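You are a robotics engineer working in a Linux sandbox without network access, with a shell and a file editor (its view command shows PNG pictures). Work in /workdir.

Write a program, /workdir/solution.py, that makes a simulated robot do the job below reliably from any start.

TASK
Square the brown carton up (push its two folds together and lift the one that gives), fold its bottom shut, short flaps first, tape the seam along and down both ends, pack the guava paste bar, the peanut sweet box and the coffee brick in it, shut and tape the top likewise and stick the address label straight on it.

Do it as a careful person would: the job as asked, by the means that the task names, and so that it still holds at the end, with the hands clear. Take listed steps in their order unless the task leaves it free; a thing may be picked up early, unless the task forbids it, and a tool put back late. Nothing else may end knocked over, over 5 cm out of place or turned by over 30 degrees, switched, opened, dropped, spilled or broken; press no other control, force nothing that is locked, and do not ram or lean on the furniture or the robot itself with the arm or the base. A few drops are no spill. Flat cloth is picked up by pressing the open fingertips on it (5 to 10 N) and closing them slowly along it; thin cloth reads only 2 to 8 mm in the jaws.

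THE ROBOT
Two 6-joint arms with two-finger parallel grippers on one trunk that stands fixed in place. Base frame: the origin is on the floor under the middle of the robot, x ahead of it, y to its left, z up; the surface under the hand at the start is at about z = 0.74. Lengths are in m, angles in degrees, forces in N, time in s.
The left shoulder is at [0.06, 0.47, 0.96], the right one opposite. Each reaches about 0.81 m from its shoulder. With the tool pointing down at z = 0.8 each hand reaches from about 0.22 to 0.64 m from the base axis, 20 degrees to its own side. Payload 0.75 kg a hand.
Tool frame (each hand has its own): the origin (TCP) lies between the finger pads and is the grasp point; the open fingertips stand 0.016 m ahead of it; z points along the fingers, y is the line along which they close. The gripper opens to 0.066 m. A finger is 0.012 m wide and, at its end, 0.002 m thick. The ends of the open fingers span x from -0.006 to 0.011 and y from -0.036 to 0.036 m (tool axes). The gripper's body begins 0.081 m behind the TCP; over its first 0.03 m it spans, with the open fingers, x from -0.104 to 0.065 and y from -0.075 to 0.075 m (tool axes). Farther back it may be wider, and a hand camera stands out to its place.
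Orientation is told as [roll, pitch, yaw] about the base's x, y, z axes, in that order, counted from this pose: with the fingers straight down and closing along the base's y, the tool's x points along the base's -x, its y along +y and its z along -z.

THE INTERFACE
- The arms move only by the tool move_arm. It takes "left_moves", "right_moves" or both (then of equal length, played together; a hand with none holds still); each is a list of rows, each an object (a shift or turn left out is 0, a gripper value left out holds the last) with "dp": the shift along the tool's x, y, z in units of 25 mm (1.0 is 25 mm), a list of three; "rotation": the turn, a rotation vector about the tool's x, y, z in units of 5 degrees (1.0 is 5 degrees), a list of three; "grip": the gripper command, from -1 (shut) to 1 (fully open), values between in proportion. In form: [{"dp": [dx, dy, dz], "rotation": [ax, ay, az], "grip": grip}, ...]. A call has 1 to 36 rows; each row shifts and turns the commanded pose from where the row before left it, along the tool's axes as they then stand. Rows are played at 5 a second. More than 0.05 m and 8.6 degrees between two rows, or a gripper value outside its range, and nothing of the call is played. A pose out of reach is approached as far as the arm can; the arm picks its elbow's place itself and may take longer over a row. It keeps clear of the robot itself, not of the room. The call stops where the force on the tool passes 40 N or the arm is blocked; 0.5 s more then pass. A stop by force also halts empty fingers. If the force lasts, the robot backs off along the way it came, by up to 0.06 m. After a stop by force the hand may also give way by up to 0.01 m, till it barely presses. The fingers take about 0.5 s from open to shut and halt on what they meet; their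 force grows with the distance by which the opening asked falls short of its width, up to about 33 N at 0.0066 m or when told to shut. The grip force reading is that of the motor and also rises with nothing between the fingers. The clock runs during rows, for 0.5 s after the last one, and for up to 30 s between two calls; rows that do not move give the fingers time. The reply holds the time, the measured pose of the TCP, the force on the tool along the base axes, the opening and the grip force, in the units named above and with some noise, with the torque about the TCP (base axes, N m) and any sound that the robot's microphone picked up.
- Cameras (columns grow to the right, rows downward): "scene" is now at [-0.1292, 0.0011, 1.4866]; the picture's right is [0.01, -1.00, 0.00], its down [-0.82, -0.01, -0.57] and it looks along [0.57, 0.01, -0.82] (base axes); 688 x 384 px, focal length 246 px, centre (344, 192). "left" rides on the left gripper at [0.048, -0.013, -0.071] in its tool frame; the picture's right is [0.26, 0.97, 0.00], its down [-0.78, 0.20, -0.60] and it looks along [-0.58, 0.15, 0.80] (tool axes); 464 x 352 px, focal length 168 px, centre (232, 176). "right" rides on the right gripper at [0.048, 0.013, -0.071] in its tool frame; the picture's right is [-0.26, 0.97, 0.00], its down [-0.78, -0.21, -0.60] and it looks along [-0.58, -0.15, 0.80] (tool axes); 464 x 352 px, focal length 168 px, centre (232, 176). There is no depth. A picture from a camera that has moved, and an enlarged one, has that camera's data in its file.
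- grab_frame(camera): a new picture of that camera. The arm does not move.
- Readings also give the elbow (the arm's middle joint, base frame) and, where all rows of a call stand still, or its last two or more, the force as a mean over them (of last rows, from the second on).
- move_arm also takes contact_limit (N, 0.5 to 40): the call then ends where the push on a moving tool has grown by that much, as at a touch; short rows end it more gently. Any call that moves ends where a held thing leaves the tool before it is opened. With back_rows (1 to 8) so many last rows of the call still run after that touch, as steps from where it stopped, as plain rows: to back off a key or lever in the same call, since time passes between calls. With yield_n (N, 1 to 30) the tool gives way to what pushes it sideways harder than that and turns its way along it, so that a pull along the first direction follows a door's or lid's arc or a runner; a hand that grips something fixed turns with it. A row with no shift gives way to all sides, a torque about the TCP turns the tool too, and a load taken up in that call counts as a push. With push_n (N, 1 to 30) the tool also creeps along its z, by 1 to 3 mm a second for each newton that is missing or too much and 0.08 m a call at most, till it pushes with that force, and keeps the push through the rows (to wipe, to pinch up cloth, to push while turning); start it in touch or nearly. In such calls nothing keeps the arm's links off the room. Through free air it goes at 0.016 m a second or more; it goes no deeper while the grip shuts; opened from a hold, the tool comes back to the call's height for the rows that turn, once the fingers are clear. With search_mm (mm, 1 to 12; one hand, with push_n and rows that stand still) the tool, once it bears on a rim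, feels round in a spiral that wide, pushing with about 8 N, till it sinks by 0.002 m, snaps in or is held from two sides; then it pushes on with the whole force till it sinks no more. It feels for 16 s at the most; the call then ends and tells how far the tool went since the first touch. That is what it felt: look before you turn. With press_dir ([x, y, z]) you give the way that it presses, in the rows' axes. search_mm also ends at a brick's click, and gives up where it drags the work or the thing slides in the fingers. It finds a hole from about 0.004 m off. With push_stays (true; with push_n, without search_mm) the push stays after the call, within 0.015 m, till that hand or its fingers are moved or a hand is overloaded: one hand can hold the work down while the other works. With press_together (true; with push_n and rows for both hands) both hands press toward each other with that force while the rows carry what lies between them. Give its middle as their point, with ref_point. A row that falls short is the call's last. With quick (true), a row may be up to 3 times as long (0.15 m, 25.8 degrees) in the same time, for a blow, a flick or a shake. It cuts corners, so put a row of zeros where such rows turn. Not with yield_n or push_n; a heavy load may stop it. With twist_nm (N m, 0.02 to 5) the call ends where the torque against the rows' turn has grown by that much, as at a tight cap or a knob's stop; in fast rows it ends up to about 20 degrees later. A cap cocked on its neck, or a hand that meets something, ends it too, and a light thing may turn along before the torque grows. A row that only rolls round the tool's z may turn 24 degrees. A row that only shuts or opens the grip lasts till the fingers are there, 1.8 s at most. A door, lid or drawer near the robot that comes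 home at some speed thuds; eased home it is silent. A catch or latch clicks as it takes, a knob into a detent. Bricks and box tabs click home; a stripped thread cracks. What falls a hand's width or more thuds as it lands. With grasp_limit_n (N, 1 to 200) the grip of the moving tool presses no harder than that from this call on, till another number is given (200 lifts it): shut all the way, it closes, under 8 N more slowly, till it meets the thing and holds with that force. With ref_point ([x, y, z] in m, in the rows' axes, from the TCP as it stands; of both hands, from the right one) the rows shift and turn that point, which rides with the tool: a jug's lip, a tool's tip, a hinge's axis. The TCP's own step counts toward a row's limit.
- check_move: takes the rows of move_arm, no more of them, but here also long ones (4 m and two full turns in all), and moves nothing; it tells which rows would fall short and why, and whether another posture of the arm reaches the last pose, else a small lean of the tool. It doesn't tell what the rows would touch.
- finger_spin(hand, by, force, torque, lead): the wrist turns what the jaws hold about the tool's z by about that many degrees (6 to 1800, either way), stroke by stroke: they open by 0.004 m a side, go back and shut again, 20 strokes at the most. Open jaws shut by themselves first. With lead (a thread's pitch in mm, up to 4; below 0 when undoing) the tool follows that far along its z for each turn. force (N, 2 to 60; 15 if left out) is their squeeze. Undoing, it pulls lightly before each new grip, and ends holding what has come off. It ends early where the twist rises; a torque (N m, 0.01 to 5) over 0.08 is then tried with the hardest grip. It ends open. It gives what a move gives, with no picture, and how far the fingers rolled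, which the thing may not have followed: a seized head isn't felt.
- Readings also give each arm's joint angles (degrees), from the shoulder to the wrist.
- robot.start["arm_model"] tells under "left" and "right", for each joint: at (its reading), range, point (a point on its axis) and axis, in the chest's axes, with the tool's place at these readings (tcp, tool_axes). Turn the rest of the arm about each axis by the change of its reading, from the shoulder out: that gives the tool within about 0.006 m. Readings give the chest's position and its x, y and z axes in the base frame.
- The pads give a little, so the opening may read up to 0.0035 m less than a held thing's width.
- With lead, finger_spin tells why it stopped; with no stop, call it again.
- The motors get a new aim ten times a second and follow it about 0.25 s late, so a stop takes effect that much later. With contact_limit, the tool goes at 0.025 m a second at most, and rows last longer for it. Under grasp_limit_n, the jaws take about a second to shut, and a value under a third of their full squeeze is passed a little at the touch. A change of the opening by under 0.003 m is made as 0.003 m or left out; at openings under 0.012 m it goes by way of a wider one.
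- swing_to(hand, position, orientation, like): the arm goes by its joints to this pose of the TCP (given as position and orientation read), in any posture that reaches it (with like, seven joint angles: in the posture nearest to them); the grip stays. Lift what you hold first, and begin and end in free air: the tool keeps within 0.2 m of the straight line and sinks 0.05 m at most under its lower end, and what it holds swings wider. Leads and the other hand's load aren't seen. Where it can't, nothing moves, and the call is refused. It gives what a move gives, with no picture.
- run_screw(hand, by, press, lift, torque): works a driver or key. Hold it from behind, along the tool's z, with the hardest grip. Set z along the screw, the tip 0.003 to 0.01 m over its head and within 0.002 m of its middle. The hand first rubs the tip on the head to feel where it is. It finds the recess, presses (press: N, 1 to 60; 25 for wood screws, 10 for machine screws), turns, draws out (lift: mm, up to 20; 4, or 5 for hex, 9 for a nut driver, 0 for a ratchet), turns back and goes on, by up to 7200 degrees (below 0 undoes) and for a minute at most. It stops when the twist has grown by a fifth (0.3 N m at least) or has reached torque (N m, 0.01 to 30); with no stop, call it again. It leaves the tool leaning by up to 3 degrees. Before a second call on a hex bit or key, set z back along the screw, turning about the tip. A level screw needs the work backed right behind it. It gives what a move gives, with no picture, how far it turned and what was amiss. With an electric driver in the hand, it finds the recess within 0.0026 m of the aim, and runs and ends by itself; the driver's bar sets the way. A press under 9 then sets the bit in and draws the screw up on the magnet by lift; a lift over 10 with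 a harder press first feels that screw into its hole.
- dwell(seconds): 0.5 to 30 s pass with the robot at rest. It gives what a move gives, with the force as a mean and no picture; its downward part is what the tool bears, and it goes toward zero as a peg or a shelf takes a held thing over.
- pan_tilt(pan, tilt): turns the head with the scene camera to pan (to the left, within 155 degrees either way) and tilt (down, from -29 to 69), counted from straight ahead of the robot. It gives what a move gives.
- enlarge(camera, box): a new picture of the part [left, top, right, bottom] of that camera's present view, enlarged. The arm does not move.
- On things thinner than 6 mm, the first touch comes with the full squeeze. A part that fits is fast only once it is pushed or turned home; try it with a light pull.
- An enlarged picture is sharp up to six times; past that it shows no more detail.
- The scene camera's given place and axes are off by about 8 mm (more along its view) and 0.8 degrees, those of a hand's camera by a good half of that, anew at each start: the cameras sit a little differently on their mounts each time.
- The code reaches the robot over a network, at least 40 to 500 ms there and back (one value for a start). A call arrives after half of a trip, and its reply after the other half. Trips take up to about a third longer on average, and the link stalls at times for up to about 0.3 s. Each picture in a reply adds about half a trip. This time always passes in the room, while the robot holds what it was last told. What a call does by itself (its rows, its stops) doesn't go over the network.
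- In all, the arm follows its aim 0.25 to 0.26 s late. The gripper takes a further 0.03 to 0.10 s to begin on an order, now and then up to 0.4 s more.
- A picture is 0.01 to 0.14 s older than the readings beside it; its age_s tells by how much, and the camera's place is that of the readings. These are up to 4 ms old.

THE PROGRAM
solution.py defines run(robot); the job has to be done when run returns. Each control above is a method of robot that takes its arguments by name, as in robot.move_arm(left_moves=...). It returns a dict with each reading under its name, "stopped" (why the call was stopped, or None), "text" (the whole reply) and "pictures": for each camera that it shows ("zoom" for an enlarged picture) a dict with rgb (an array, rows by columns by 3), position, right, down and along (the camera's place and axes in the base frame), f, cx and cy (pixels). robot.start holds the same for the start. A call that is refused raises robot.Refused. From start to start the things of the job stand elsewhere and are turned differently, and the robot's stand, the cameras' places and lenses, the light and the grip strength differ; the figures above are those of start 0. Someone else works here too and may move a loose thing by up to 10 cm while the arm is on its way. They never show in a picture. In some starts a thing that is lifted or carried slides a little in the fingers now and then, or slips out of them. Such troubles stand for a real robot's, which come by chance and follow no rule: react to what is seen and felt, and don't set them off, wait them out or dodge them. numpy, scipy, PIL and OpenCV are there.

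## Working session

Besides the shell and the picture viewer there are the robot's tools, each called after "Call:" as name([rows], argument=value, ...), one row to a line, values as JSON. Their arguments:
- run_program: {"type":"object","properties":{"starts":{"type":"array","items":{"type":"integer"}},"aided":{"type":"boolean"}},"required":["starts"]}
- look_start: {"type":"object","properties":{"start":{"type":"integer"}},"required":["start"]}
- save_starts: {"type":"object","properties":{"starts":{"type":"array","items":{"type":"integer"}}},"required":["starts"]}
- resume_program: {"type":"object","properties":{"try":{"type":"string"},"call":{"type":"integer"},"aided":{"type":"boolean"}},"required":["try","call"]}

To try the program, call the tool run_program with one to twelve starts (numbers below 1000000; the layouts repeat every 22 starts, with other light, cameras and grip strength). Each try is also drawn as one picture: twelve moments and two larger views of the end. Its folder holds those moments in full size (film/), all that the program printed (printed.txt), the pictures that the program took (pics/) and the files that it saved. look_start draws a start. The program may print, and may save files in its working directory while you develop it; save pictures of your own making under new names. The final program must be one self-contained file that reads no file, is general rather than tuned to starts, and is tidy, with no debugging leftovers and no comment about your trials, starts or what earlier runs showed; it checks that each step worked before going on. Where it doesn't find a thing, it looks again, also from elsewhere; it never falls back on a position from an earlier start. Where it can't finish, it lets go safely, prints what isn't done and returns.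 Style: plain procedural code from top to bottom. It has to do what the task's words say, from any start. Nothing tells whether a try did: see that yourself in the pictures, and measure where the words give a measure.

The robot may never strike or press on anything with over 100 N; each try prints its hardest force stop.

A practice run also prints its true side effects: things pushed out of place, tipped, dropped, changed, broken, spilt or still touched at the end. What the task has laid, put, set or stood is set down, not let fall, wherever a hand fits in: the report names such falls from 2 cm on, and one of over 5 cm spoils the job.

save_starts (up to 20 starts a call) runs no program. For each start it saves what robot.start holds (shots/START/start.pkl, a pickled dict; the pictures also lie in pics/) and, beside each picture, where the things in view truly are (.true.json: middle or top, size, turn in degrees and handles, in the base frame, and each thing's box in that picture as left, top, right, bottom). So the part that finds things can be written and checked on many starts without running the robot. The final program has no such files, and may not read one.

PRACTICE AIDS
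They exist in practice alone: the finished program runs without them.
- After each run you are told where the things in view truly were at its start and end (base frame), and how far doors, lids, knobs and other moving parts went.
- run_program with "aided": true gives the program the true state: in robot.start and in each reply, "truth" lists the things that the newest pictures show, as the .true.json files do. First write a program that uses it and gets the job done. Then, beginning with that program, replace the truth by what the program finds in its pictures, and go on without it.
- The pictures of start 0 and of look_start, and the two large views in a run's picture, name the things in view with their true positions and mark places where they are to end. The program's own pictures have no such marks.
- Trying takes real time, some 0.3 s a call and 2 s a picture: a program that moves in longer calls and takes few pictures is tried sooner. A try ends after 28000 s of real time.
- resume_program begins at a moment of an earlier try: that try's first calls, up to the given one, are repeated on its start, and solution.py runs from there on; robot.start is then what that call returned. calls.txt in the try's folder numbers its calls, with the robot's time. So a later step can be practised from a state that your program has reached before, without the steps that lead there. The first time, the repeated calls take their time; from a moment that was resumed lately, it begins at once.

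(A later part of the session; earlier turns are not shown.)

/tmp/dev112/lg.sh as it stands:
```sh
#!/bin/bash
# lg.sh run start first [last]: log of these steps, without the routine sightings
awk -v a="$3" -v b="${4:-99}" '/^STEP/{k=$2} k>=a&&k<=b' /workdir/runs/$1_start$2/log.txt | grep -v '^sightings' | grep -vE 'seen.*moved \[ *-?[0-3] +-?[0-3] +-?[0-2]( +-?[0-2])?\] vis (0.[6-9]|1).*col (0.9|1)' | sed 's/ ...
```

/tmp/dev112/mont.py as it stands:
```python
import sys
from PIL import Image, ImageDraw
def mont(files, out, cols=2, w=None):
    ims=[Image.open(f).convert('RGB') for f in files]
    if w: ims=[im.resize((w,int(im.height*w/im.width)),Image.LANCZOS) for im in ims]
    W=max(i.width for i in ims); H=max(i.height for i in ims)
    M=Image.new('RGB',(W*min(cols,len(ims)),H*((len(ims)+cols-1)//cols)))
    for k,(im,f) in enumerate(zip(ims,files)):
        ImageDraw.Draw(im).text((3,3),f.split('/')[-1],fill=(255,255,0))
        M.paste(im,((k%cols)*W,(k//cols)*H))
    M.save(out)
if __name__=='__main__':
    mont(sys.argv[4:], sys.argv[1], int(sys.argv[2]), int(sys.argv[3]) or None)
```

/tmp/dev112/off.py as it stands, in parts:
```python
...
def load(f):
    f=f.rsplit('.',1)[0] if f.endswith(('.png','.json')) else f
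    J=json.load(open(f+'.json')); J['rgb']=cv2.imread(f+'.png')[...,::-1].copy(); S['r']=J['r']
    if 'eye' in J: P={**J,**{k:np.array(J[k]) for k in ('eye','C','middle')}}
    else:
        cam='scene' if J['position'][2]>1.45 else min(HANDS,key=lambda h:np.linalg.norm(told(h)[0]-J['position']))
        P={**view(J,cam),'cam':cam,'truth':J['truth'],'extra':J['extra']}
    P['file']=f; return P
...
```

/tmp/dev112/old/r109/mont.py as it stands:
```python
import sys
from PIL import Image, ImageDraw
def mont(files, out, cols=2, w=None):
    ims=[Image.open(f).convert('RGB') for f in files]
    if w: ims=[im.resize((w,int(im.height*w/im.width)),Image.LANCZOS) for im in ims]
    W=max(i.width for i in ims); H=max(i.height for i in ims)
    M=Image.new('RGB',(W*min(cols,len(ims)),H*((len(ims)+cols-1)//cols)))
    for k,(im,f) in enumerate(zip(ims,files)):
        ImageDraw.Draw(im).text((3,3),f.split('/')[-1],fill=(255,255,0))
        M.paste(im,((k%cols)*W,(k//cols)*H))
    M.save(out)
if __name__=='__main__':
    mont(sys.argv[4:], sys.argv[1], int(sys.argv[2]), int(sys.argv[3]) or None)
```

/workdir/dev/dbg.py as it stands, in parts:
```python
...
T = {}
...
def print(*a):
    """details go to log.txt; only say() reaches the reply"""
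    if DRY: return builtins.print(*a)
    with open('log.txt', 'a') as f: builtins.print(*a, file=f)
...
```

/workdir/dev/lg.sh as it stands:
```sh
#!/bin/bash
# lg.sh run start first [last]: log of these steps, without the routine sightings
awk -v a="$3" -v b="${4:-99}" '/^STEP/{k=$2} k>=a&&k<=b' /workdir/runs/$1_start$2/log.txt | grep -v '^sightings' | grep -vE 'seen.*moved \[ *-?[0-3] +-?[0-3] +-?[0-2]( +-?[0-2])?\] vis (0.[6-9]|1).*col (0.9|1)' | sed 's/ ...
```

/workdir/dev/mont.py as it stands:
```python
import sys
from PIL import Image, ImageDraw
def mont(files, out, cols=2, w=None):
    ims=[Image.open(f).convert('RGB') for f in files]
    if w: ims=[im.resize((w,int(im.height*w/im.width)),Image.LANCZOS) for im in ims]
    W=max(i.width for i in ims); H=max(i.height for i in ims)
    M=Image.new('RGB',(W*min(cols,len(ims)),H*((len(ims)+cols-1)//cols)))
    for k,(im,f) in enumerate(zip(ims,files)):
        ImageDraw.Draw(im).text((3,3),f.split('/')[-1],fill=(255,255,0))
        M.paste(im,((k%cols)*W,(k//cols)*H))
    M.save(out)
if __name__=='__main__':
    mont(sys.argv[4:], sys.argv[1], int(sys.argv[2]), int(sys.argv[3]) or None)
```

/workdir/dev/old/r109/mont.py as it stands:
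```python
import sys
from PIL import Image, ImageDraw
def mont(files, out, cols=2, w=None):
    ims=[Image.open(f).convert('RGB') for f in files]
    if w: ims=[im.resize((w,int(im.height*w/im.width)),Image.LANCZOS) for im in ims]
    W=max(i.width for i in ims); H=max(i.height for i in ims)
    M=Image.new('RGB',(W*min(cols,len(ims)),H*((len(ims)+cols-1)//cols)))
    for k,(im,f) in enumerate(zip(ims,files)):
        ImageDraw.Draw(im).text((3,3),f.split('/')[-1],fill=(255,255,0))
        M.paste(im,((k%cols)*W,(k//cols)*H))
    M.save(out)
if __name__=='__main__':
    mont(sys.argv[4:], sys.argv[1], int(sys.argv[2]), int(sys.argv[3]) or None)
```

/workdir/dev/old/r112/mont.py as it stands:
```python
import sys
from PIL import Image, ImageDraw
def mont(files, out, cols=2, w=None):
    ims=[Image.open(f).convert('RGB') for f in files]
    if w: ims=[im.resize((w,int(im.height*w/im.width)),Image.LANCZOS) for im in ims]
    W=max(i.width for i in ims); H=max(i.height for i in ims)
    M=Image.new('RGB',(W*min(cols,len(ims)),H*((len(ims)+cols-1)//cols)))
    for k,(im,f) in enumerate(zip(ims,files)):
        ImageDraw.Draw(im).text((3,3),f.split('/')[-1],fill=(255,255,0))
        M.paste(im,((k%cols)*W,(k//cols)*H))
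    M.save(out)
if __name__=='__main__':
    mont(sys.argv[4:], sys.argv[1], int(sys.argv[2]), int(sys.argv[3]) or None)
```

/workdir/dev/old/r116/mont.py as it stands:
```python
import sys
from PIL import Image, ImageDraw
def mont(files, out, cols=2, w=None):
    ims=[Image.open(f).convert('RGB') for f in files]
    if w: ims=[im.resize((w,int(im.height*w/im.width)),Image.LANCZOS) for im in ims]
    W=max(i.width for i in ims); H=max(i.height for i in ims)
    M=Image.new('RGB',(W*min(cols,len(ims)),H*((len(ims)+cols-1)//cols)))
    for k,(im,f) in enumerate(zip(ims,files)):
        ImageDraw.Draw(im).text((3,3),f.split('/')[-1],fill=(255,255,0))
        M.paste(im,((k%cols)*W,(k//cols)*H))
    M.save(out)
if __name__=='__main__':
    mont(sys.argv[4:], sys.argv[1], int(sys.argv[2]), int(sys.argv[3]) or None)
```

Call:
run_program(starts=[10,13,14,16,18,19,20,21], aided=true)

```text
start 10: the program ran to its end; ended at 1116 s after 699 calls; force stops 0; side effects: none; picture: runs/117_start10/film.png
truly, at the start (base frame, m): brown carton middle [0.367, 0.118, 0.742], turned -64.0 degrees; guava paste bar middle [0.294, 0.388, 0.759], turned 45.0 degrees; brown carton inside top [0.327, 0.099, 0.828], turned -64.0 degrees; peanut sweet box middle [0.406, 0.364, 0.759], turned -98.0 degrees; coffee brick middle [0.606, 0.372, 0.761], turned 27.0 degrees; address label middle [0.601, -0.431, 0.815], turned -90.0 degrees; brown carton back bottom flap middle [0.359, -0.075, 0.752], turned to 0.0 degrees (shut 90.0, open 0.0); brown carton front bottom flap middle [0.283, 0.077, 0.742], turned to 0.0 degrees (shut 90.0, open 0.0); brown carton left bottom flap middle [0.271, 0.11, 0.749], turned to 0.0 degrees (shut 90.0, open 0.0); brown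 carton back wall middle [0.443, -0.034, 0.752], turned to 178.0 degrees (shut 90.0, open 0.0); brown carton left wall middle [0.351, 0.15, 0.749], turned to 2.0 degrees (shut 90.0, open 0.0); brown carton left top flap middle [0.432, 0.19, 0.749], turned to 0.0 degrees (shut 90.0, open 0.0); brown carton front top flap middle [0.451, 0.16, 0.742], turned to 0.0 degrees (shut 90.0, open 0.0); brown carton back top flap middle [0.527, 0.008, 0.752], turned to 0.0 degrees (shut 90.0, open 0.0); red tape gun middle [0.383, -0.267, 0.769], turned -6.0 degrees
truly, at the end (base frame, m): brown carton middle [0.465, 0.042, 0.792], turned -23.0 degrees; guava paste bar middle [0.519, -0.065, 0.766], turned -114.0 degrees; brown carton inside top [0.431, -0.038, 0.748], turned -23.0 degrees; peanut sweet box middle [0.356, 0.005, 0.766], turned -115.0 degrees; coffee brick middle [0.435, -0.025, 0.764], turned 68.0 degrees; address label middle [0.418, -0.076, 0.845], turned -113.0 degrees; red tape gun middle [0.397, -0.283, 0.769], turned -9.0 degrees; label feeder middle [0.627, -0.432, 0.777], turned -90.0 degrees
truly, parts that move: brown carton back bottom flap turns from 90 (shut) to 0 (open) degrees: 0 at the start, 0 to 90.3 on the way, 90 at the end; brown carton front bottom flap turns from 90 (shut) to 0 (open) degrees: 0 at the start, -0.7 to 90.3 on the way, 90 at the end; brown carton left bottom flap turns from 90 (shut) to 0 (open) degrees: 0 at the start, 0 to 140.2 on the way, 89.7 at the end; brown carton back wall turns from 90 (shut) to 0 (open) degrees: 178 at the start, 45 to 178 on the way, 89.3 at the end; brown carton left wall turns from 90 (shut) to 0 (open) degrees: 2 at the start, 2 to 135 on the way, 90.7 at the end; brown carton left top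 flap turns from 90 (shut) to 0 (open) degrees: 0 at the start, 0 to 128 on the way, 89.9 at the end; brown carton front top flap turns from 90 (shut) to 0 (open) degrees: 0 at the start, -0.6 to 90.3 on the way, 90.2 at the end; brown carton back top flap turns from 90 (shut) to 0 (open) degrees: 0 at the start, -1.4 to 90.3 on the way, 90.1 at the end
TROUBLE #94 140s the carton does not stay square | erect:1507 square:863
TROUBLE #129 171s something was moved while the hand was on its way | erect:1507 square:860 find_flat:804 slide_flat:768 stays:723
ALL DONE 1114s

start 13: the program ran to its end; ended at 944 s after 609 calls; force stops 0; side effects: none; picture: runs/117_start13/film.png
truly, at the start (base frame, m): brown carton middle [0.45, 0.11, 0.742], turned -90.0 degrees; guava paste bar middle [0.297, 0.402, 0.759], turned 87.0 degrees; brown carton inside top [0.405, 0.11, 0.828], turned -90.0 degrees; peanut sweet box middle [0.451, 0.366, 0.759], turned -149.0 degrees; coffee brick middle [0.603, 0.367, 0.761], turned -43.0 degrees; address label middle [0.525, -0.43, 0.815], turned -90.0 degrees; brown carton back bottom flap middle [0.356, -0.06, 0.752], turned to 0.0 degrees (shut 90.0, open 0.0); brown carton back wall middle [0.45, -0.06, 0.752], turned to 178.0 degrees (shut 90.0, open 0.0); brown carton front bottom flap middle [0.356, 0.11, 0.742], turned to 0.0 degrees (shut 90.0, open 0.0); brown carton left bottom flap middle [0.36, 0.145, 0.749], turned to 0.0 degrees (shut 90.0, open 0.0); brown carton left wall middle [0.45, 0.145, 0.749], turned to 2.0 degrees (shut 90.0, open 0.0); brown carton back top flap middle [0.544, -0.06, 0.752], turned to 0.0 degrees (shut 90.0, open 0.0); brown carton front top flap middle [0.544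, 0.11, 0.742], turned to 0.0 degrees (shut 90.0, open 0.0); brown carton left top flap middle [0.54, 0.145, 0.749], turned to 0.0 degrees (shut 90.0, open 0.0); red tape gun middle [0.449, -0.276, 0.769], turned 2.0 degrees
truly, at the end (base frame, m): brown carton middle [0.459, 0.042, 0.792], turned -23.0 degrees; guava paste bar middle [0.505, -0.06, 0.766], turned -112.0 degrees; brown carton inside top [0.424, -0.038, 0.748], turned -23.0 degrees; peanut sweet box middle [0.349, 0.008, 0.766], turned 63.0 degrees; coffee brick middle [0.428, -0.026, 0.764], turned 67.0 degrees; address label middle [0.413, -0.076, 0.845], turned -114.0 degrees; label feeder middle [0.551, -0.43, 0.777], turned -90.0 degrees; red tape gun middle [0.451, -0.28, 0.769], turned 1.0 degrees
truly, parts that move: brown carton back bottom flap turns from 90 (shut) to 0 (open) degrees: 0 at the start, 0 to 90.4 on the way, 90 at the end; brown carton back wall turns from 90 (shut) to 0 (open) degrees: 178 at the start, 45 to 178 on the way, 90.1 at the end; brown carton front bottom flap turns from 90 (shut) to 0 (open) degrees: 0 at the start, -0.5 to 90.3 on the way, 90 at the end; brown carton left bottom flap turns from 90 (shut) to 0 (open) degrees: 0 at the start, 0 to 143.6 on the way, 89.7 at the end; brown carton left wall turns from 90 (shut) to 0 (open) degrees: 2 at the start, 2 to 135 on the way, 89.9 at the end; brown carton back top flap turns from 90 (shut) to 0 (open) degrees: 0 at the start, -1.1 to 90.3 on the way, 90.1 at the end; brown carton front top flap turns from 90 (shut) to 0 (open) degrees: 0 at the start, -1.2 to 90.3 on the way, 90.2 at the end; brown carton left top flap turns from 90 (shut) to 0 (open) degrees: 0 at the start, 0 to 128 on the way, 89.9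 at the end
TROUBLE #275 444s something was moved while the hand was on its way | pack:1416 pick:1355 stays:723
ALL DONE 943s

start 14: the program ran to its end; ended at 747 s after 495 calls; force stops 1, the hardest at 40 N; side effects: none; picture: runs/117_start14/film.png
truly, at the start (base frame, m): guava paste bar middle [0.367, 0.407, 0.759], turned 110.0 degrees; brown carton inside top [0.426, 0.087, 0.828], turned -97.0 degrees; peanut sweet box middle [0.501, 0.428, 0.759], turned 81.0 degrees; coffee brick middle [0.641, 0.323, 0.761], turned -129.0 degrees; address label middle [0.456, -0.474, 0.815], turned -66.0 degrees; brown carton back bottom flap middle [0.357, -0.075, 0.752], turned to 0.0 degrees (shut 90.0, open 0.0); brown carton back wall middle [0.45, -0.087, 0.752], turned to 178.0 degrees (shut 90.0, open 0.0); brown carton front bottom flap middle [0.377, 0.093, 0.742], turned to 0.0 degrees (shut 90.0, open 0.0); brown carton back top flap middle [0.543, -0.098, 0.752], turned to 0.0 degrees (shut 90.0, open 0.0); brown carton left bottom flap middle [0.385, 0.128, 0.749], turned to 0.0 degrees (shut 90.0, open 0.0); brown carton left wall middle [0.475, 0.117, 0.749], turned to 2.0 degrees (shut 90.0, open 0.0); brown carton front top flap middle [0.564, 0.07, 0.742], turned to 0.0 degrees (shut 90.0, open 0.0); brown carton left top flap middle [0.564, 0.106, 0.749], turned to 0.0 degrees (shut 90.0, open 0.0); red tape gun middle [0.592, -0.272, 0.769], turned -6.0 degrees
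truly, at the end (base frame, m): brown carton middle [0.495, -0.199, 0.792], turned -63.0 degrees; guava paste bar middle [0.468, -0.31, 0.766], turned 23.0 degrees; peanut sweet box middle [0.388, -0.156, 0.766], turned 32.0 degrees; coffee brick middle [0.306, -0.083, 0.761], turned -157.0 degrees; address label middle [0.456, -0.474, 0.815], turned -66.0 degrees; brown carton right top flap middle [0.473, -0.347, 0.882], turned to -0.1 degrees (shut 90.0, open 0.0); brown carton back top flap middle [0.339, -0.279, 0.886], turned to -1.5 degrees (shut 90.0, open 0.0); label feeder middle [0.48, -0.464, 0.777], turned -66.0 degrees; brown carton right wall middle [0.473, -0.348, 0.792], turned to 90.0 degrees (shut 90.0, open 0.0); brown carton back wall middle [0.34, -0.279, 0.792], turned to 90.0 degrees (shut 90.0, open 0.0); brown carton front top flap middle [0.495, -0.199, 0.886], turned to 0.1 degrees (shut 90.0, open 0.0); brown carton right bottom flap middle [0.454, -0.309, 0.746], turned to 89.9 degrees (shut 90.0, open 0.0)
truly, parts that move: brown carton back bottom flap turns from 90 (shut) to 0 (open) degrees: 0 at the start, 0 to 90.4 on the way, 90.2 at the end; brown carton back wall turns from 90 (shut) to 0 (open) degrees: 178 at the start, 45 to 178 on the way, 90 at the end; brown carton front bottom flap turns from 90 (shut) to 0 (open) degrees: 0 at the start, 0 to 90.4 on the way, 90.1 at the end; brown carton back top flap turns from 90 (shut) to 0 (open) degrees: 0 at the start, -5.1 to 1.9 on the way, -1.5 at the end; brown carton left bottom flap turns from 90 (shut) to 0 (open) degrees: 0 at the start, 0 to 141.5 on the way, 89.9 at the end; brown carton left wall turns from 90 (shut) to 0 (open) degrees: 2 at the start, 2 to 135 on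 the way, 90 at the end; brown carton front top flap turns from 90 (shut) to 0 (open) degrees: 0 at the start, 0 to 1.8 on the way, 0.1 at the end; brown carton left top flap turns from 90 (shut) to 0 (open) degrees: 0 at the start, 0 to 22.3 on the way, 9.2 at the end
TROUBLE #231 364s the tape is not all along the seam and down both ends | tape:1297
TROUBLE #423 641s a move was cut short (stopped in row 7 (left hand): the force on the tool passed its limit at 40 N (the readings are from after the stop)) | pack:1417 place:1394
TROUBLE #443 676s a move was cut short (left hand out of reach, approached as far as the arm can) | pack:1417 place:1394
TROUBLE #471 723s the coffee brick is not in the carton | pack:1418
ABORT step 8 Trouble('the coffee brick is nowhere to be seen') pack:1416 pick:1345 find_ware:694 find:690

start 16: the program ran to its end; ended at 937 s after 616 calls; force stops 0; side effects: none; picture: runs/117_start16/film.png
truly, at the start (base frame, m): brown carton middle [0.439, 0.136, 0.742], turned -76.0 degrees; guava paste bar middle [0.328, 0.4, 0.759], turned 175.0 degrees; brown carton inside top [0.396, 0.125, 0.828], turned -76.0 degrees; peanut sweet box middle [0.47, 0.376, 0.759], turned -97.0 degrees; coffee brick middle [0.618, 0.403, 0.761], turned -21.0 degrees; address label middle [0.487, -0.432, 0.815], turned -88.0 degrees; brown carton back bottom flap middle [0.39, -0.051, 0.752], turned to 0.0 degrees (shut 90.0, open 0.0); brown carton back wall middle [0.481, -0.028, 0.752], turned to 178.0 degrees (shut 90.0, open 0.0); brown carton front bottom flap middle [0.348, 0.113, 0.742], turned to 0.0 degrees (shut 90.0, open 0.0); brown carton left bottom flap middle [0.343, 0.148, 0.749], turned to 0.0 degrees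 (shut 90.0, open 0.0); brown carton left wall middle [0.43, 0.17, 0.749], turned to 2.0 degrees (shut 90.0, open 0.0); brown carton back top flap middle [0.572, -0.005, 0.752], turned to 0.0 degrees (shut 90.0, open 0.0); brown carton left top flap middle [0.517, 0.193, 0.749], turned to 0.0 degrees (shut 90.0, open 0.0); brown carton front top flap middle [0.53, 0.16, 0.742], turned to 0.0 degrees (shut 90.0, open 0.0); red tape gun middle [0.519, -0.255, 0.769], turned 5.0 degrees
truly, at the end (base frame, m): brown carton middle [0.472, 0.047, 0.792], turned -23.0 degrees; guava paste bar middle [0.522, -0.052, 0.766], turned -116.0 degrees; brown carton inside top [0.438, -0.033, 0.748], turned -23.0 degrees; peanut sweet box middle [0.365, 0.011, 0.766], turned 71.0 degrees; coffee brick middle [0.446, -0.022, 0.764], turned 68.0 degrees; address label middle [0.422, -0.067, 0.845], turned -113.0 degrees; label feeder middle [0.513, -0.431, 0.777], turned -88.0 degrees
truly, parts that move: brown carton back bottom flap turns from 90 (shut) to 0 (open) degrees: 0 at the start, 0 to 90.4 on the way, 90 at the end; brown carton back wall turns from 90 (shut) to 0 (open) degrees: 178 at the start, 45 to 178 on the way, 89.9 at the end; brown carton front bottom flap turns from 90 (shut) to 0 (open) degrees: 0 at the start, -0.8 to 90.3 on the way, 90 at the end; brown carton left bottom flap turns from 90 (shut) to 0 (open) degrees: 0 at the start, 0 to 144.4 on the way, 89.7 at the end; brown carton left wall turns from 90 (shut) to 0 (open) degrees: 2 at the start, 2 to 135 on the way, 90.1 at the end; brown carton back top flap turns from 90 (shut) to 0 (open) degrees: 0 at the start, -1.9 to 90.3 on the way, 90.1 at the end; brown carton left top flap turns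 from 90 (shut) to 0 (open) degrees: 0 at the start, 0 to 128.1 on the way, 89.9 at the end; brown carton front top flap turns from 90 (shut) to 0 (open) degrees: 0 at the start, -1.5 to 90.3 on the way, 90.2 at the end
ALL DONE 936s

start 18: the program ran to its end; ended at 677 s after 360 calls; force stops 0; side effects: none; picture: runs/117_start18/film.png
truly, at the start (base frame, m): guava paste bar middle [0.41, 0.29, 0.759], turned -177.0 degrees; brown carton inside top [0.379, 0.059, 0.828], turned -92.0 degrees; peanut sweet box middle [0.601, 0.38, 0.759], turned 136.0 degrees; coffee brick middle [0.697, 0.156, 0.761], turned -80.0 degrees; address label middle [0.548, -0.488, 0.815], turned -121.0 degrees; brown carton back bottom flap middle [0.324, -0.109, 0.752], turned to 0.0 degrees (shut 90.0, open 0.0); brown carton left bottom flap middle [0.335, 0.096, 0.749], turned to 0.0 degrees (shut 90.0, open 0.0); brown carton back wall middle [0.417, -0.112, 0.752], turned to 178.0 degrees (shut 90.0, open 0.0); brown carton left wall middle [0.425, 0.093, 0.749], turned to 2.0 degrees (shut 90.0, open 0.0); brown carton front bottom flap middle [0.33, 0.061, 0.742], turned to 0.0 degrees (shut 90.0, open 0.0); brown carton left top flap middle [0.515, 0.089, 0.749], turned to 0.0 degrees (shut 90.0, open 0.0); brown carton back top flap middle [0.511, -0.116, 0.752], turned to 0.0 degrees (shut 90.0, open 0.0); brown carton front top flap middle [0.517, 0.054, 0.742], turned to 0.0 degrees (shut 90.0, open 0.0); red tape gun middle [0.485, -0.306, 0.769], turned 6.0 degrees
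truly, at the end (base frame, m): brown carton middle [0.508, -0.005, 0.792], turned -91.0 degrees; guava paste bar middle [0.431, -0.089, 0.766], turned 2.0 degrees; brown carton inside top [0.421, -0.004, 0.748], turned -91.0 degrees; peanut sweet box middle [0.435, 0.085, 0.766], turned 179.0 degrees; coffee brick middle [0.697, 0.156, 0.761], turned -80.0 degrees; address label middle [0.548, -0.488, 0.815], turned -121.0 degrees; leaflet middle [0.854, -0.048, 0.873], turned -90.0 degrees; brown carton front top flap middle [0.508, -0.005, 0.886], turned to -0.4 degrees (shut 90.0, open 0.0); brown carton left wall middle [0.423, 0.118, 0.792], turned to 90.5 degrees (shut 90.0, open 0.0); brown carton left top flap middle [0.423, 0.118, 0.882], turned to 0.0 degrees (shut 90.0, open 0.0); brown carton front bottom flap middle [0.465, -0.005, 0.742], turned to 90.1 degrees (shut 90.0, open 0.0); brown carton left bottom flap middle [0.422, 0.075, 0.746], turned to 89.9 degrees (shut 90.0, open 0.0); brown carton back bottom flap middle [0.378, -0.002, 0.742], turned to 90.2 degrees (shut 90.0, open 0.0); label feeder middle [0.57, -0.502, 0.777], turned -121.0 degrees; brown carton right bottom flap middle [0.421, -0.082, 0.746], turned to 89.9 degrees (shut 90.0, open 0.0); brown carton right wall middle [0.42, -0.125, 0.792], turned to 90.5 degrees (shut 90.0, open 0.0)
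truly, parts that move: brown carton back bottom flap turns from 90 (shut) to 0 (open) degrees: 0 at the start, 0 to 90.3 on the way, 90.2 at the end; brown carton left bottom flap turns from 90 (shut) to 0 (open) degrees: 0 at the start, 0 to 143.7 on the way, 89.9 at the end; brown carton back wall turns from 90 (shut) to 0 (open) degrees: 178 at the start, 45 to 178 on the way, 89.5 at the end; brown carton left wall turns from 90 (shut) to 0 (open) degrees: 2 at the start, 2 to 135 on the way, 90.5 at the end; brown carton front bottom flap turns from 90 (shut) to 0 (open) degrees: 0 at the start, 0 to 90.3 on the way, 90.1 at the end; brown carton left top flap turns from 90 (shut) to 0 (open) degrees: 0 at the start, 0 to 0 on the way, 0 at the end; brown carton back top flap turns from 90 (shut) to 0 (open) degrees: 0 at the start, -2.4 to 2.4 on the way, -0.1 at the end; brown carton front top flap turns from 90 (shut) to 0 (open) degrees: 0 at the start, -0.6 to 2.4 on the way, -0.4 at the end
TROUBLE #330 637s something was moved while the hand was on its way | pack:1416 pick:1347 draw_near:1329 stays:723
TROUBLE #340 650s something was moved while the hand was on its way | pack:1416 pick:1347 draw_near:1329 stays:723
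TROUBLE #350 663s something was moved while the hand was on its way | pack:1416 pick:1347 draw_near:1329 stays:723
ABORT step 8 Trouble('something was moved while the hand was on its way') pack:1416 pick:1347 draw_near:1329 stays:723

start 19: the program ran to its end; ended at 997 s after 647 calls; force stops 1, the hardest at 40 N; side effects: none; picture: runs/117_start19/film.png
truly, at the start (base frame, m): brown carton middle [0.484, 0.077, 0.742], turned -90.0 degrees; guava paste bar middle [0.407, 0.328, 0.759], turned 85.0 degrees; brown carton inside top [0.439, 0.077, 0.828], turned -90.0 degrees; peanut sweet box middle [0.533, 0.393, 0.759], turned 80.0 degrees; coffee brick middle [0.669, 0.314, 0.761], turned 0.0 degrees; address label middle [0.608, -0.496, 0.815], turned -87.0 degrees; brown carton back bottom flap middle [0.39, -0.093, 0.752], turned to 0.0 degrees (shut 90.0, open 0.0); brown carton back wall middle [0.484, -0.093, 0.752], turned to 178.0 degrees (shut 90.0, open 0.0); brown carton front bottom flap middle [0.39, 0.077, 0.742], turned to 0.0 degrees (shut 90.0, open 0.0); brown carton left bottom flap middle [0.394, 0.112, 0.749], turned to 0.0 degrees (shut 90.0, open 0.0); brown carton left wall middle [0.484, 0.112, 0.749], turned to 2.0 degrees (shut 90.0, open 0.0); brown carton back top flap middle [0.578, -0.093, 0.752], turned to 0.0 degrees (shut 90.0, open 0.0); brown carton front top flap middle [0.578, 0.077, 0.742], turned to 0.0 degrees (shut 90.0, open 0.0); brown carton left top flap middle [0.574, 0.112, 0.749], turned to 0.0 degrees (shut 90.0, open 0.0); red tape gun middle [0.514, -0.317, 0.769], turned 12.0 degrees
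truly, at the end (base frame, m): brown carton middle [0.474, 0.038, 0.792], turned -22.0 degrees; guava paste bar middle [0.523, -0.061, 0.766], turned 70.0 degrees; brown carton inside top [0.442, -0.042, 0.748], turned -22.0 degrees; peanut sweet box middle [0.368, -0.006, 0.766], turned 72.0 degrees; coffee brick middle [0.445, -0.027, 0.764], turned 70.0 degrees; address label middle [0.434, -0.082, 0.845], turned -112.0 degrees; label feeder middle [0.634, -0.495, 0.777], turned -87.0 degrees; red tape gun middle [0.527, -0.326, 0.769], turned 5.0 degrees
truly, parts that move: brown carton back bottom flap turns from 90 (shut) to 0 (open) degrees: 0 at the start, 0 to 90.4 on the way, 90 at the end; brown carton back wall turns from 90 (shut) to 0 (open) degrees: 178 at the start, 45 to 178 on the way, 90.2 at the end; brown carton front bottom flap turns from 90 (shut) to 0 (open) degrees: 0 at the start, -0.1 to 90.3 on the way, 90 at the end; brown carton left bottom flap turns from 90 (shut) to 0 (open) degrees: 0 at the start, -0.1 to 143.7 on the way, 89.7 at the end; brown carton left wall turns from 90 (shut) to 0 (open) degrees: 2 at the start, 2 to 135 on the way, 89.8 at the end; brown carton back top flap turns from 90 (shut) to 0 (open) degrees: 0 at the start, -1.3 to 90.3 on the way, 90.1 at the end; brown carton front top flap turns from 90 (shut) to 0 (open) degrees: 0 at the start, -1.5 to 90.3 on the way, 90.2 at the end; brown carton left top flap turns from 90 (shut) to 0 (open) degrees: 0 at the start, -0.5 to 128 on the way, 89.9 at the end
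TROUBLE #80 104s a move was cut short (stopped in row 4 (right hand): the force on the tool passed its limit at 40 N (the readings are from after the stop)) | erect:1507 square:860 open_up:829
ALL DONE 996s

start 20: the program ran to its end; ended at 1002 s after 723 calls; force stops 3, the hardest at 42 N; side effects: none; picture: runs/117_start20/film.png
truly, at the start (base frame, m): brown carton middle [0.45, 0.11, 0.742], turned -90.0 degrees; guava paste bar middle [0.335, 0.335, 0.759], turned -85.0 degrees; brown carton inside top [0.405, 0.11, 0.828], turned -90.0 degrees; peanut sweet box middle [0.44, 0.335, 0.759], turned -94.0 degrees; coffee brick middle [0.554, 0.435, 0.761], turned -74.0 degrees; address label middle [0.525, -0.43, 0.815], turned -90.0 degrees; brown carton back bottom flap middle [0.356, -0.06, 0.752], turned to 0.0 degrees (shut 90.0, open 0.0); brown carton back wall middle [0.45, -0.06, 0.752], turned to 178.0 degrees (shut 90.0, open 0.0); brown carton front bottom flap middle [0.356, 0.11, 0.742], turned to 0.0 degrees (shut 90.0, open 0.0); brown carton left bottom flap middle [0.36, 0.145, 0.749], turned to 0.0 degrees (shut 90.0, open 0.0); brown carton left wall middle [0.45, 0.145, 0.749], turned to 2.0 degrees (shut 90.0, open 0.0); brown carton back top flap middle [0.544, -0.06, 0.752], turned to 0.0 degrees (shut 90.0, open 0.0); brown carton front top flap middle [0.544, 0.11, 0.742], turned to 0.0 degrees (shut 90.0, open 0.0); brown carton left top flap middle [0.54, 0.145, 0.749], turned to 0.0 degrees (shut 90.0, open 0.0); red tape gun middle [0.449, -0.276, 0.769], turned 2.0 degrees
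truly, at the end (base frame, m): brown carton middle [0.468, 0.039, 0.792], turned -23.0 degrees; guava paste bar middle [0.513, -0.064, 0.766], turned -110.0 degrees; brown carton inside top [0.435, -0.041, 0.748], turned -23.0 degrees; peanut sweet box middle [0.359, 0.003, 0.766], turned 64.0 degrees; coffee brick middle [0.437, -0.029, 0.764], turned 67.0 degrees; address label middle [0.42, -0.08, 0.845], turned -111.0 degrees; label feeder middle [0.551, -0.43, 0.777], turned -90.0 degrees; red tape gun middle [0.453, -0.276, 0.769], turned 2.0 degrees
truly, parts that move: brown carton back bottom flap turns from 90 (shut) to 0 (open) degrees: 0 at the start, 0 to 90.3 on the way, 90 at the end; brown carton back wall turns from 90 (shut) to 0 (open) degrees: 178 at the start, 45 to 178 on the way, 89.4 at the end; brown carton front bottom flap turns from 90 (shut) to 0 (open) degrees: 0 at the start, -0.4 to 90.3 on the way, 90 at the end; brown carton left bottom flap turns from 90 (shut) to 0 (open) degrees: 0 at the start, -0.2 to 143.4 on the way, 89.7 at the end; brown carton left wall turns from 90 (shut) to 0 (open) degrees: 2 at the start, 2 to 135 on the way, 90.6 at the end; brown carton back top flap turns from 90 (shut) to 0 (open) degrees: 0 at the start, -1.8 to 90.3 on the way, 90.2 at the end; brown carton front top flap turns from 90 (shut) to 0 (open) degrees: 0 at the start, -1.5 to 90.3 on the way, 90.2 at the end; brown carton left top flap turns from 90 (shut) to 0 (open) degrees: 0 at the start, -0.3 to 128.1 on the way, 89.9 at the end
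TROUBLE #80 97s a move was cut short (stopped in row 4 (right hand): the force on the tool passed its limit at 40 N (the readings are from after the stop)) | erect:1507 square:860 open_up:829
TROUBLE #129 143s a move was cut short (stopped in row 3 (right hand): the force on the tool passed its limit at 40 N (the readings are from after the stop)) | erect:1507 square:860 open_up:829
TROUBLE #157 163s a move was cut short (stopped in row 5 (right hand): the force on the tool passed its limit at 42 N (the readings are from after the stop)) | erect:1507 square:860 find_flat:804 slide_flat:771
ALL DONE 1001s

start 21: the program ran to its end; ended at 1030 s after 714 calls; force stops 0; side effects: none; picture: runs/117_start21/film.png
truly, at the start (base frame, m): guava paste bar middle [0.394, 0.377, 0.759], turned -115.0 degrees; brown carton inside top [0.455, 0.06, 0.828], turned -90.0 degrees; peanut sweet box middle [0.613, 0.382, 0.759], turned 148.0 degrees; coffee brick middle [0.683, 0.232, 0.761], turned -99.0 degrees; address label middle [0.575, -0.48, 0.815], turned -90.0 degrees; brown carton back bottom flap middle [0.406, -0.11, 0.752], turned to 0.0 degrees (shut 90.0, open 0.0); brown carton left bottom flap middle [0.41, 0.095, 0.749], turned to 0.0 degrees (shut 90.0, open 0.0); brown carton front bottom flap middle [0.406, 0.06, 0.742], turned to 0.0 degrees (shut 90.0, open 0.0); brown carton left wall middle [0.5, 0.095, 0.749], turned to 2.0 degrees (shut 90.0, open 0.0); brown carton back wall middle [0.5, -0.11, 0.752], turned to 178.0 degrees (shut 90.0, open 0.0); brown carton left top flap middle [0.59, 0.095, 0.749], turned to 0.0 degrees (shut 90.0, open 0.0); brown carton front top flap middle [0.594, 0.06, 0.742], turned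 to 0.0 degrees (shut 90.0, open 0.0); brown carton back top flap middle [0.594, -0.11, 0.752], turned to 0.0 degrees (shut 90.0, open 0.0)
truly, at the end (base frame, m): brown carton middle [0.474, 0.043, 0.792], turned -25.0 degrees; guava paste bar middle [0.523, -0.065, 0.766], turned 63.0 degrees; brown carton inside top [0.438, -0.036, 0.748], turned -25.0 degrees; peanut sweet box middle [0.364, 0.009, 0.766], turned -116.0 degrees; coffee brick middle [0.445, -0.028, 0.764], turned 65.0 degrees; address label middle [0.425, -0.074, 0.845], turned -115.0 degrees; label feeder middle [0.601, -0.48, 0.777], turned -90.0 degrees; red tape gun middle [0.503, -0.329, 0.769], turned 0.0 degrees
truly, parts that move: brown carton back bottom flap turns from 90 (shut) to 0 (open) degrees: 0 at the start, 0 to 90.4 on the way, 90 at the end; brown carton left bottom flap turns from 90 (shut) to 0 (open) degrees: 0 at the start, 0 to 143.8 on the way, 89.7 at the end; brown carton front bottom flap turns from 90 (shut) to 0 (open) degrees: 0 at the start, -0.4 to 90.3 on the way, 90 at the end; brown carton left wall turns from 90 (shut) to 0 (open) degrees: 2 at the start, 2 to 135 on the way, 89.8 at the end; brown carton back wall turns from 90 (shut) to 0 (open) degrees: 178 at the start, 45 to 178 on the way, 90.2 at the end; brown carton left top flap turns from 90 (shut) to 0 (open) degrees: 0 at the start, 0 to 128.7 on the way, 89.9 at the end; brown carton front top flap turns from 90 (shut) to 0 (open) degrees: 0 at the start, -0.2 to 90.3 on the way, 90.2 at the end; brown carton back top flap turns from 90 (shut) to 0 (open) degrees: 0 at the start, -1.1 to 90.3 on the way, 90.1 at the end
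TROUBLE #497 720s the tape does not stick to the far end | tape:1291 run_tape:1243
TROUBLE #542 793s the tape does not stick to the far end | tape:1291 run_tape:1243
ALL DONE 1030s
```

```bash
cd /workdir/dev; W=200 ./lg.sh 117 14 7 8 | head -40
```

```text
STEP 7 #364 568s packing the peanut sweet box [[0.4231744846746317, -0.002510975676552284, -0.9785877516653344], 0.1025, 0, 0, 0, [0.5883270178777438, -0.2767343722733498, -8.691769505658389]]
 seen orange1 scene [507 420 79] moved [1 0 4] vis 0.98 col 0.94 spilt 0.00
 grasp [78.733 20. ]
 seen orange1 left [509 423 79] moved [2 3 0] vis 0.95 col 0.84 spilt 0.00
over 575s |l 507 422 810 lag 1,-1,1 F1,-0,3 
shut 578s |l 507 423 774 lag 1,-2,1 F-1,-0,4 w54.7 
 seat [ -9.593 -18.74 1.006]
down 592s |l 435 73 790 lag -2,-2,1 F9,-14,-7 w54.7 
 seen orange1 left [387 80 15] moved [-10 5 0] vis 0.68 col 0.99 spilt 0.48
 inside [array([ 0.387 , 0.0796, 14.5237])]
STEP 8 #392 602s packing the coffee brick [[0.42310599847390834, -0.002712111755715003, -0.9816450266957063], 0.1025, 0, 0, 0, [0.5883270178777438, -0.2767343722733498, -8.691769505658389]]
 seen green1 scene [645 313 48] moved [2 2 3] vis 0.97 col 0.93 spilt 0.00
 grasp [48.036 20. ]
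 seen green1 left [647 310 50] moved [ 2 -3 2] vis 1.00 col 0.74 spilt 0.00
 seen not blue1 left [647 309 50] moved [ 3 -4 1] vis 1.00 col 0.80 spilt 0.00
over 611s |l 646 309 810 lag -0,-1,1 F-10,4,1 
shut 614s |l 643 309 768 lag 3,-1,7 F-3,1,4 w57.4 
 seen brown5 scene [424 -3 -1 5] moved [-9 15 15 5] vis 0.76 col 0.91 spilt 0.00
 seen brown5 scene [424 -3 -1 5] moved [-28 2 0 5] vis 0.91 col 0.97 spilt 0.00
 seat [ 1.802 -28.566 -15.589]
 stop: row 7 (left hand): passed its limit at 40 N 
TROUBLE #423 641s a move was cut short (stopped in row 7 (left hand): the force on the tool passed its limit at 40 N (the readings are from after the stop)) | pack:1417 place:1394
at 641s |l 449 -9 849 lag 0,0,0 F2,-5,3 w57.0 |r 384 -529 1099 lag 2,1,-0 F-0,1,-0 
 seen brown5 scene [ 434 -167 4] moved [ 10 -165 4] vis 0.94 col 0.97 spilt 0.01
 !reach left [ 0.4253 -0.0637 1.003 ] [-60. 55. 16. 13. 91. -63.]
 seen brown5 scene [ 421 -201 15] moved [-13 -33 11] vis 0.84 col 0.91 spilt 0.01
 seen brown5 scene [ 421 -201 16 -18] moved [-33 41 12 -18] vis 0.83 col 0.91 spilt 0.01
 !reach left [ 0.419 -0.1273 1.0247] [-63. 55. 16. 14. 92. -66.]
 seen brown5 scene [ 421 -202 16 3] moved [-37 20 -3 3] vis 0.95 col 0.97 spilt 0.01
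 !reach left [ 0.4055 -0.0307 1.0009] [-61. 55. 16. 17. 97. -73.]
 seat [ -2.452 -26.85 -16.22 ]
 !reach left [ 0.4118 -0.1731 0.9621] [-66. 61. 16. 19. 91. -81.]
 !reach left [ 0.4258 -0.2008 0.8292] [-66. 72. 16. 20. 89. -82.]
[('left hand out of reach, approached as far as the arm can', 'row 7 (row 7: joint 2 at its end (1 is at the shoulder); short by 0.007 m and 0.0 degrees)')]
 stop: left hand out of reach, approached as far as the arm can
TROUBLE #443 676s a move was cut short (left hand out of reach, approached as far as the arm can) | pack:1417 place:1394
at 676s |l 384 -76 847 lag 0,0,0 F1,-3,39 w57.0 |r 384 -529 1099 lag 2,1,-0 F-0,1,0 
 seen brown5 scene [ 413 -239 27] moved [ -9 -38 12] vis 0.92 col 0.96 spilt 0.01
 !reach left [ 0.3312 -0.0859 1.0081] [-71. 55. 16. 22. 102. -94.]
 seen brown5 scene [ 413 -238 27] moved [ 0 2 -1] vis 0.81 col 0.86 spilt 0.01
```

```bash
cd /workdir/runs/117_start14; ls *.png | tail -22 | tr '\n' ' '; python3 ../../dev/mont.py /tmp/m.png 3 520 $(ls s*_entry.png | sed -n 2,3p) $(ls s*_inside.png | sed -n 2p) $(ls s*poor_not*.png | head -1) $(ls s*_trouble.png | sed -n 2p) $(ls s*poor_brown5.png | head -1)
```

```text
s09_fit.png s10_taped.png s11_caged.png s12_flipped.png s13_entry.png s14_poor_red1.png s15_inside.png s16_poor_orange1.png s17_entry.png s18_inside.png s19_poor_green1.png s20_poor_not blue1.png s21_entry.png s22_trouble.png s23_entry.png s24_trouble.png s25_poor_brown5.png s26_poor_brown5.png s27_entry.png s28_inside.png s29_trouble.png s30_inside.png Traceback (most recent call last):
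  File "/workdir/runs/117_start14/../../dev/mont.py", line 13, in <module>
    mont(sys.argv[4:], sys.argv[1], int(sys.argv[2]), int(sys.argv[3]) or None)
    ~~~~^^^^^^^^^^^^^^^^^^^^^^^^^^^^^^^^^^^^^^^^^^^^^^^^^^^^^^^^^^^^^^^^^^^^^^^
  File "/workdir/runs/117_start14/../../dev/mont.py", line 4, in mont
    ims=[Image.open(f).convert('RGB') for f in files]
         ~~~~~~~~~~^^^
    fp = builtins.open(filename, "rb")
FileNotFoundError: [Errno 2] No such file or directory: 's20_poor_not'
```

View /tmp/m.png

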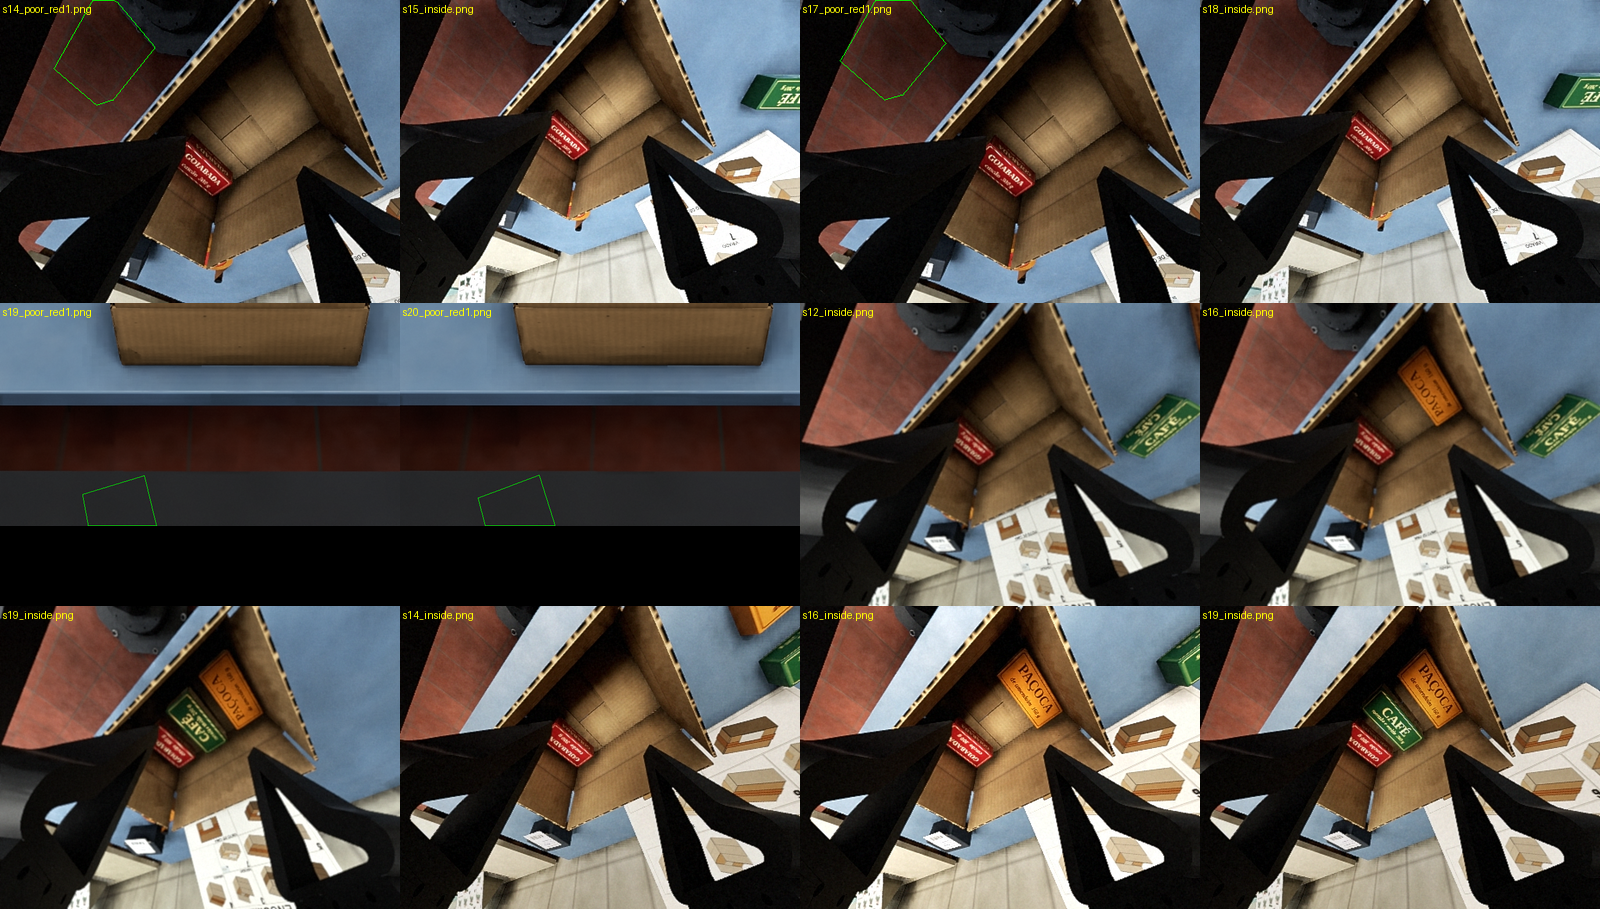

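```bash
cd /workdir/runs/117_start14; python3 ../../dev/mont.py /tmp/m.png 3 440 s17_entry.png s18_inside.png s19_poor_green1.png s21_entry.png s22_trouble.png s24_trouble.png && python3 - <<'P'
import json
for f in ('s17_entry','s18_inside','s21_entry','s22_trouble'):
    J=json.load(open(f+'.json')); T=J['truth']
    print(f,J['r']['clock'],J['r']['left_position'],{k[:6]:(v.get('centre'),v.get('yaw'),v.get('tilt'),v['at']) for k,v in T.items() if k[:4] in('pean','coff','guav')})
P
```

```text
s17_entry 586.1 [0.4218, 0.0459, 0.9747] {'guava ': ([0.432, -0.084, 0.766], -4.0, 0, 586.1), 'peanut': ([0.416, 0.035, 0.96], 0.0, 10, 586.1), 'coffee': ([0.641, 0.323, 0.761], -129.0, 0, 586.1)}
s18_inside 598.9 [0.3907, 0.0579, 0.9878] {'guava ': ([0.432, -0.084, 0.766], -4.0, 0, 598.9), 'peanut': ([0.431, 0.09, 0.766], 5.0, 0, 598.9), 'coffee': ([0.641, 0.323, 0.761], -129.0, 0, 598.9)}
s21_entry 636.7 [0.4277, 0.0518, 0.9769] {'guava ': ([0.458, -0.209, 0.766], 3.0, 0, 636.7), 'peanut': ([0.437, -0.037, 0.766], 11.0, 0, 636.7), 'coffee': ([0.407, 0.035, 0.922], -154.0, 71, 636.7)}
s22_trouble 641.4 [0.4541, 0.005, 0.8488] {'guava ': ([0.453, -0.247, 0.766], 0.0, 0, 641.4), 'peanut': ([0.438, -0.075, 0.766], 9.0, 0, 641.4), 'coffee': ([0.417, -0.008, 0.805], -174.0, 49, 641.4)}
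```

View /tmp/m.png

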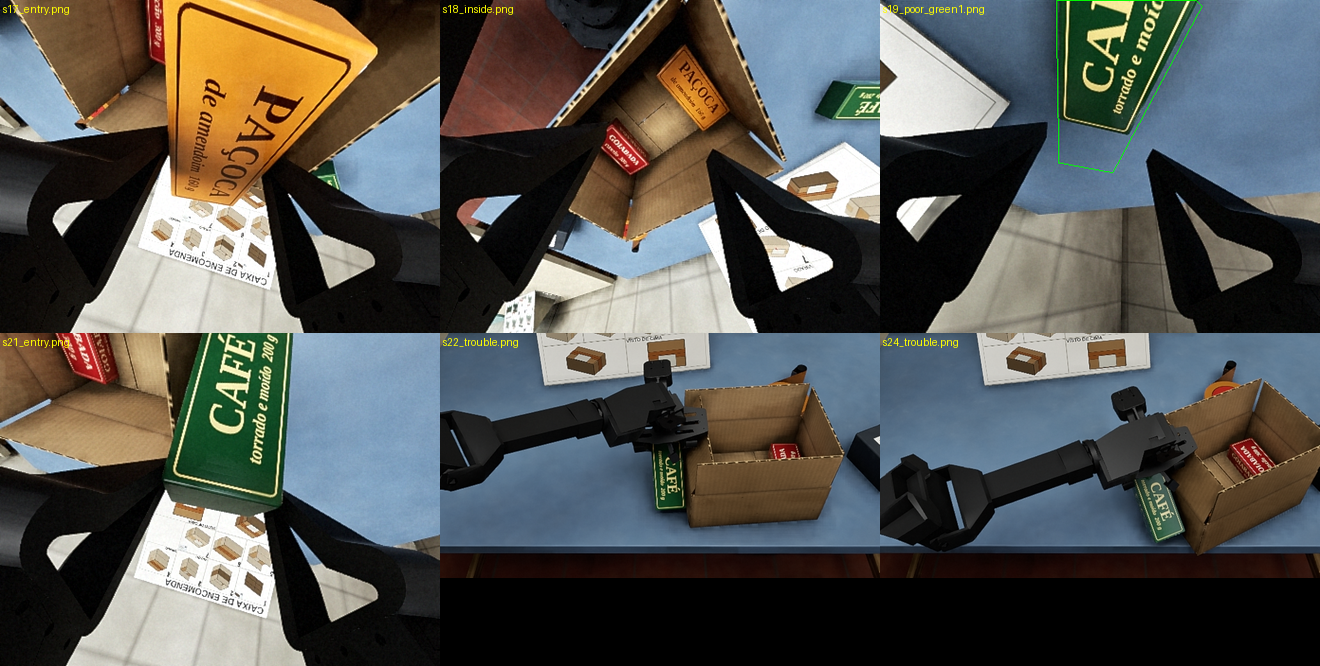

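```bash
cd /workdir/runs; python3 - <<'P'
import json,glob
for d,key in (('117_start14','coffee brick'),('117_start13','guava paste bar'),('117_start18','coffee brick'),('117_start10','inside')):
    last=None
    for f in sorted(glob.glob(d+'/pics/*.true.json')):
        tr=json.load(open(f)); tr=tr if isinstance(tr,list) else tr['things']
        for t in tr:
            if t['name'].endswith(key):
                v=(t.get('centre') or t.get('top'),t.get('yaw'))
                if v!=last and (d!='117_start10' or int(f.split('/')[-1].split('_')[0])<135): print(d,f.split('/')[-1][:12],v)
                last=v
    print()
P
ls 117_start14/pics | wc -l
```

```text
304
```

```bash
cd /workdir/runs; ls 117_start14/pics | sed -n '1,4p;270,276p'; ls 117_start14 | grep -v '^s[0-9]'; python3 - <<'P'
import json,glob
for d,key in (('117_start14','coffee brick'),('117_start13','guava paste bar'),('117_start18','coffee brick')):
    last=None
    for f in sorted(glob.glob(d+'/s*.json')):
        J=json.load(open(f)); t=J['truth'].get(key)
        v=t and (t.get('centre'),t.get('yaw'))
        if v!=last: print(d,f.split('/')[-1],v,t['at'])
        last=v
P
```

```text
000_left.json
000_left.png
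000_right.json
000_right.png
494_zoom.png
495_scene.json
495_scene.png
496_zoom.json
496_zoom.png
499_scene.json
499_scene.png
calls.txt
film
film.png
log.txt
pics
printed.txt
solution.py
117_start14 s01_table.json ([0.641, 0.323, 0.761], -129.0) 72.1
117_start14 s19_poor_green1.json ([0.611, 0.277, 0.761], -130.0) 606.7
117_start14 s21_entry.json ([0.407, 0.035, 0.922], -154.0) 636.7
117_start14 s22_trouble.json ([0.417, -0.008, 0.805], -174.0) 641.4
117_start14 s23_entry.json ([0.343, -0.087, 0.904], -154.0) 671.0
117_start14 s24_trouble.json ([0.352, -0.09, 0.807], -153.0) 675.9
117_start14 s25_poor_brown5.json ([0.312, -0.089, 0.912], -144.0) 685.5
117_start14 s27_entry.json ([0.316, -0.093, 0.88], -146.0) 708.2
117_start14 s28_inside.json ([0.306, -0.083, 0.761], -157.0) 720.3
117_start13 s01_table.json ([0.297, 0.402, 0.759], 87.0) 90.2
117_start13 s08_poor_red1.json ([0.358, 0.434, 0.759], 86.0) 443.7
117_start13 s09_poor_not blue1.json ([0.375, 0.444, 0.759], 85.0) 443.7
117_start13 s11_entry.json ([0.414, 0.035, 0.96], 179.0) 469.3
117_start13 s12_inside.json ([0.425, -0.081, 0.766], -179.0) 482.2
117_start13 s17_inside.json ([0.426, -0.081, 0.766], -180.0) 553.7
117_start13 s18_fit.json ([0.476, -0.067, 0.766], -117.0) 729.1
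117_start13 s21_pinch.json ([0.505, -0.06, 0.766], -112.0) 872.5
117_start18 s01_table.json ([0.697, 0.156, 0.761], -80.0) 119.5
```

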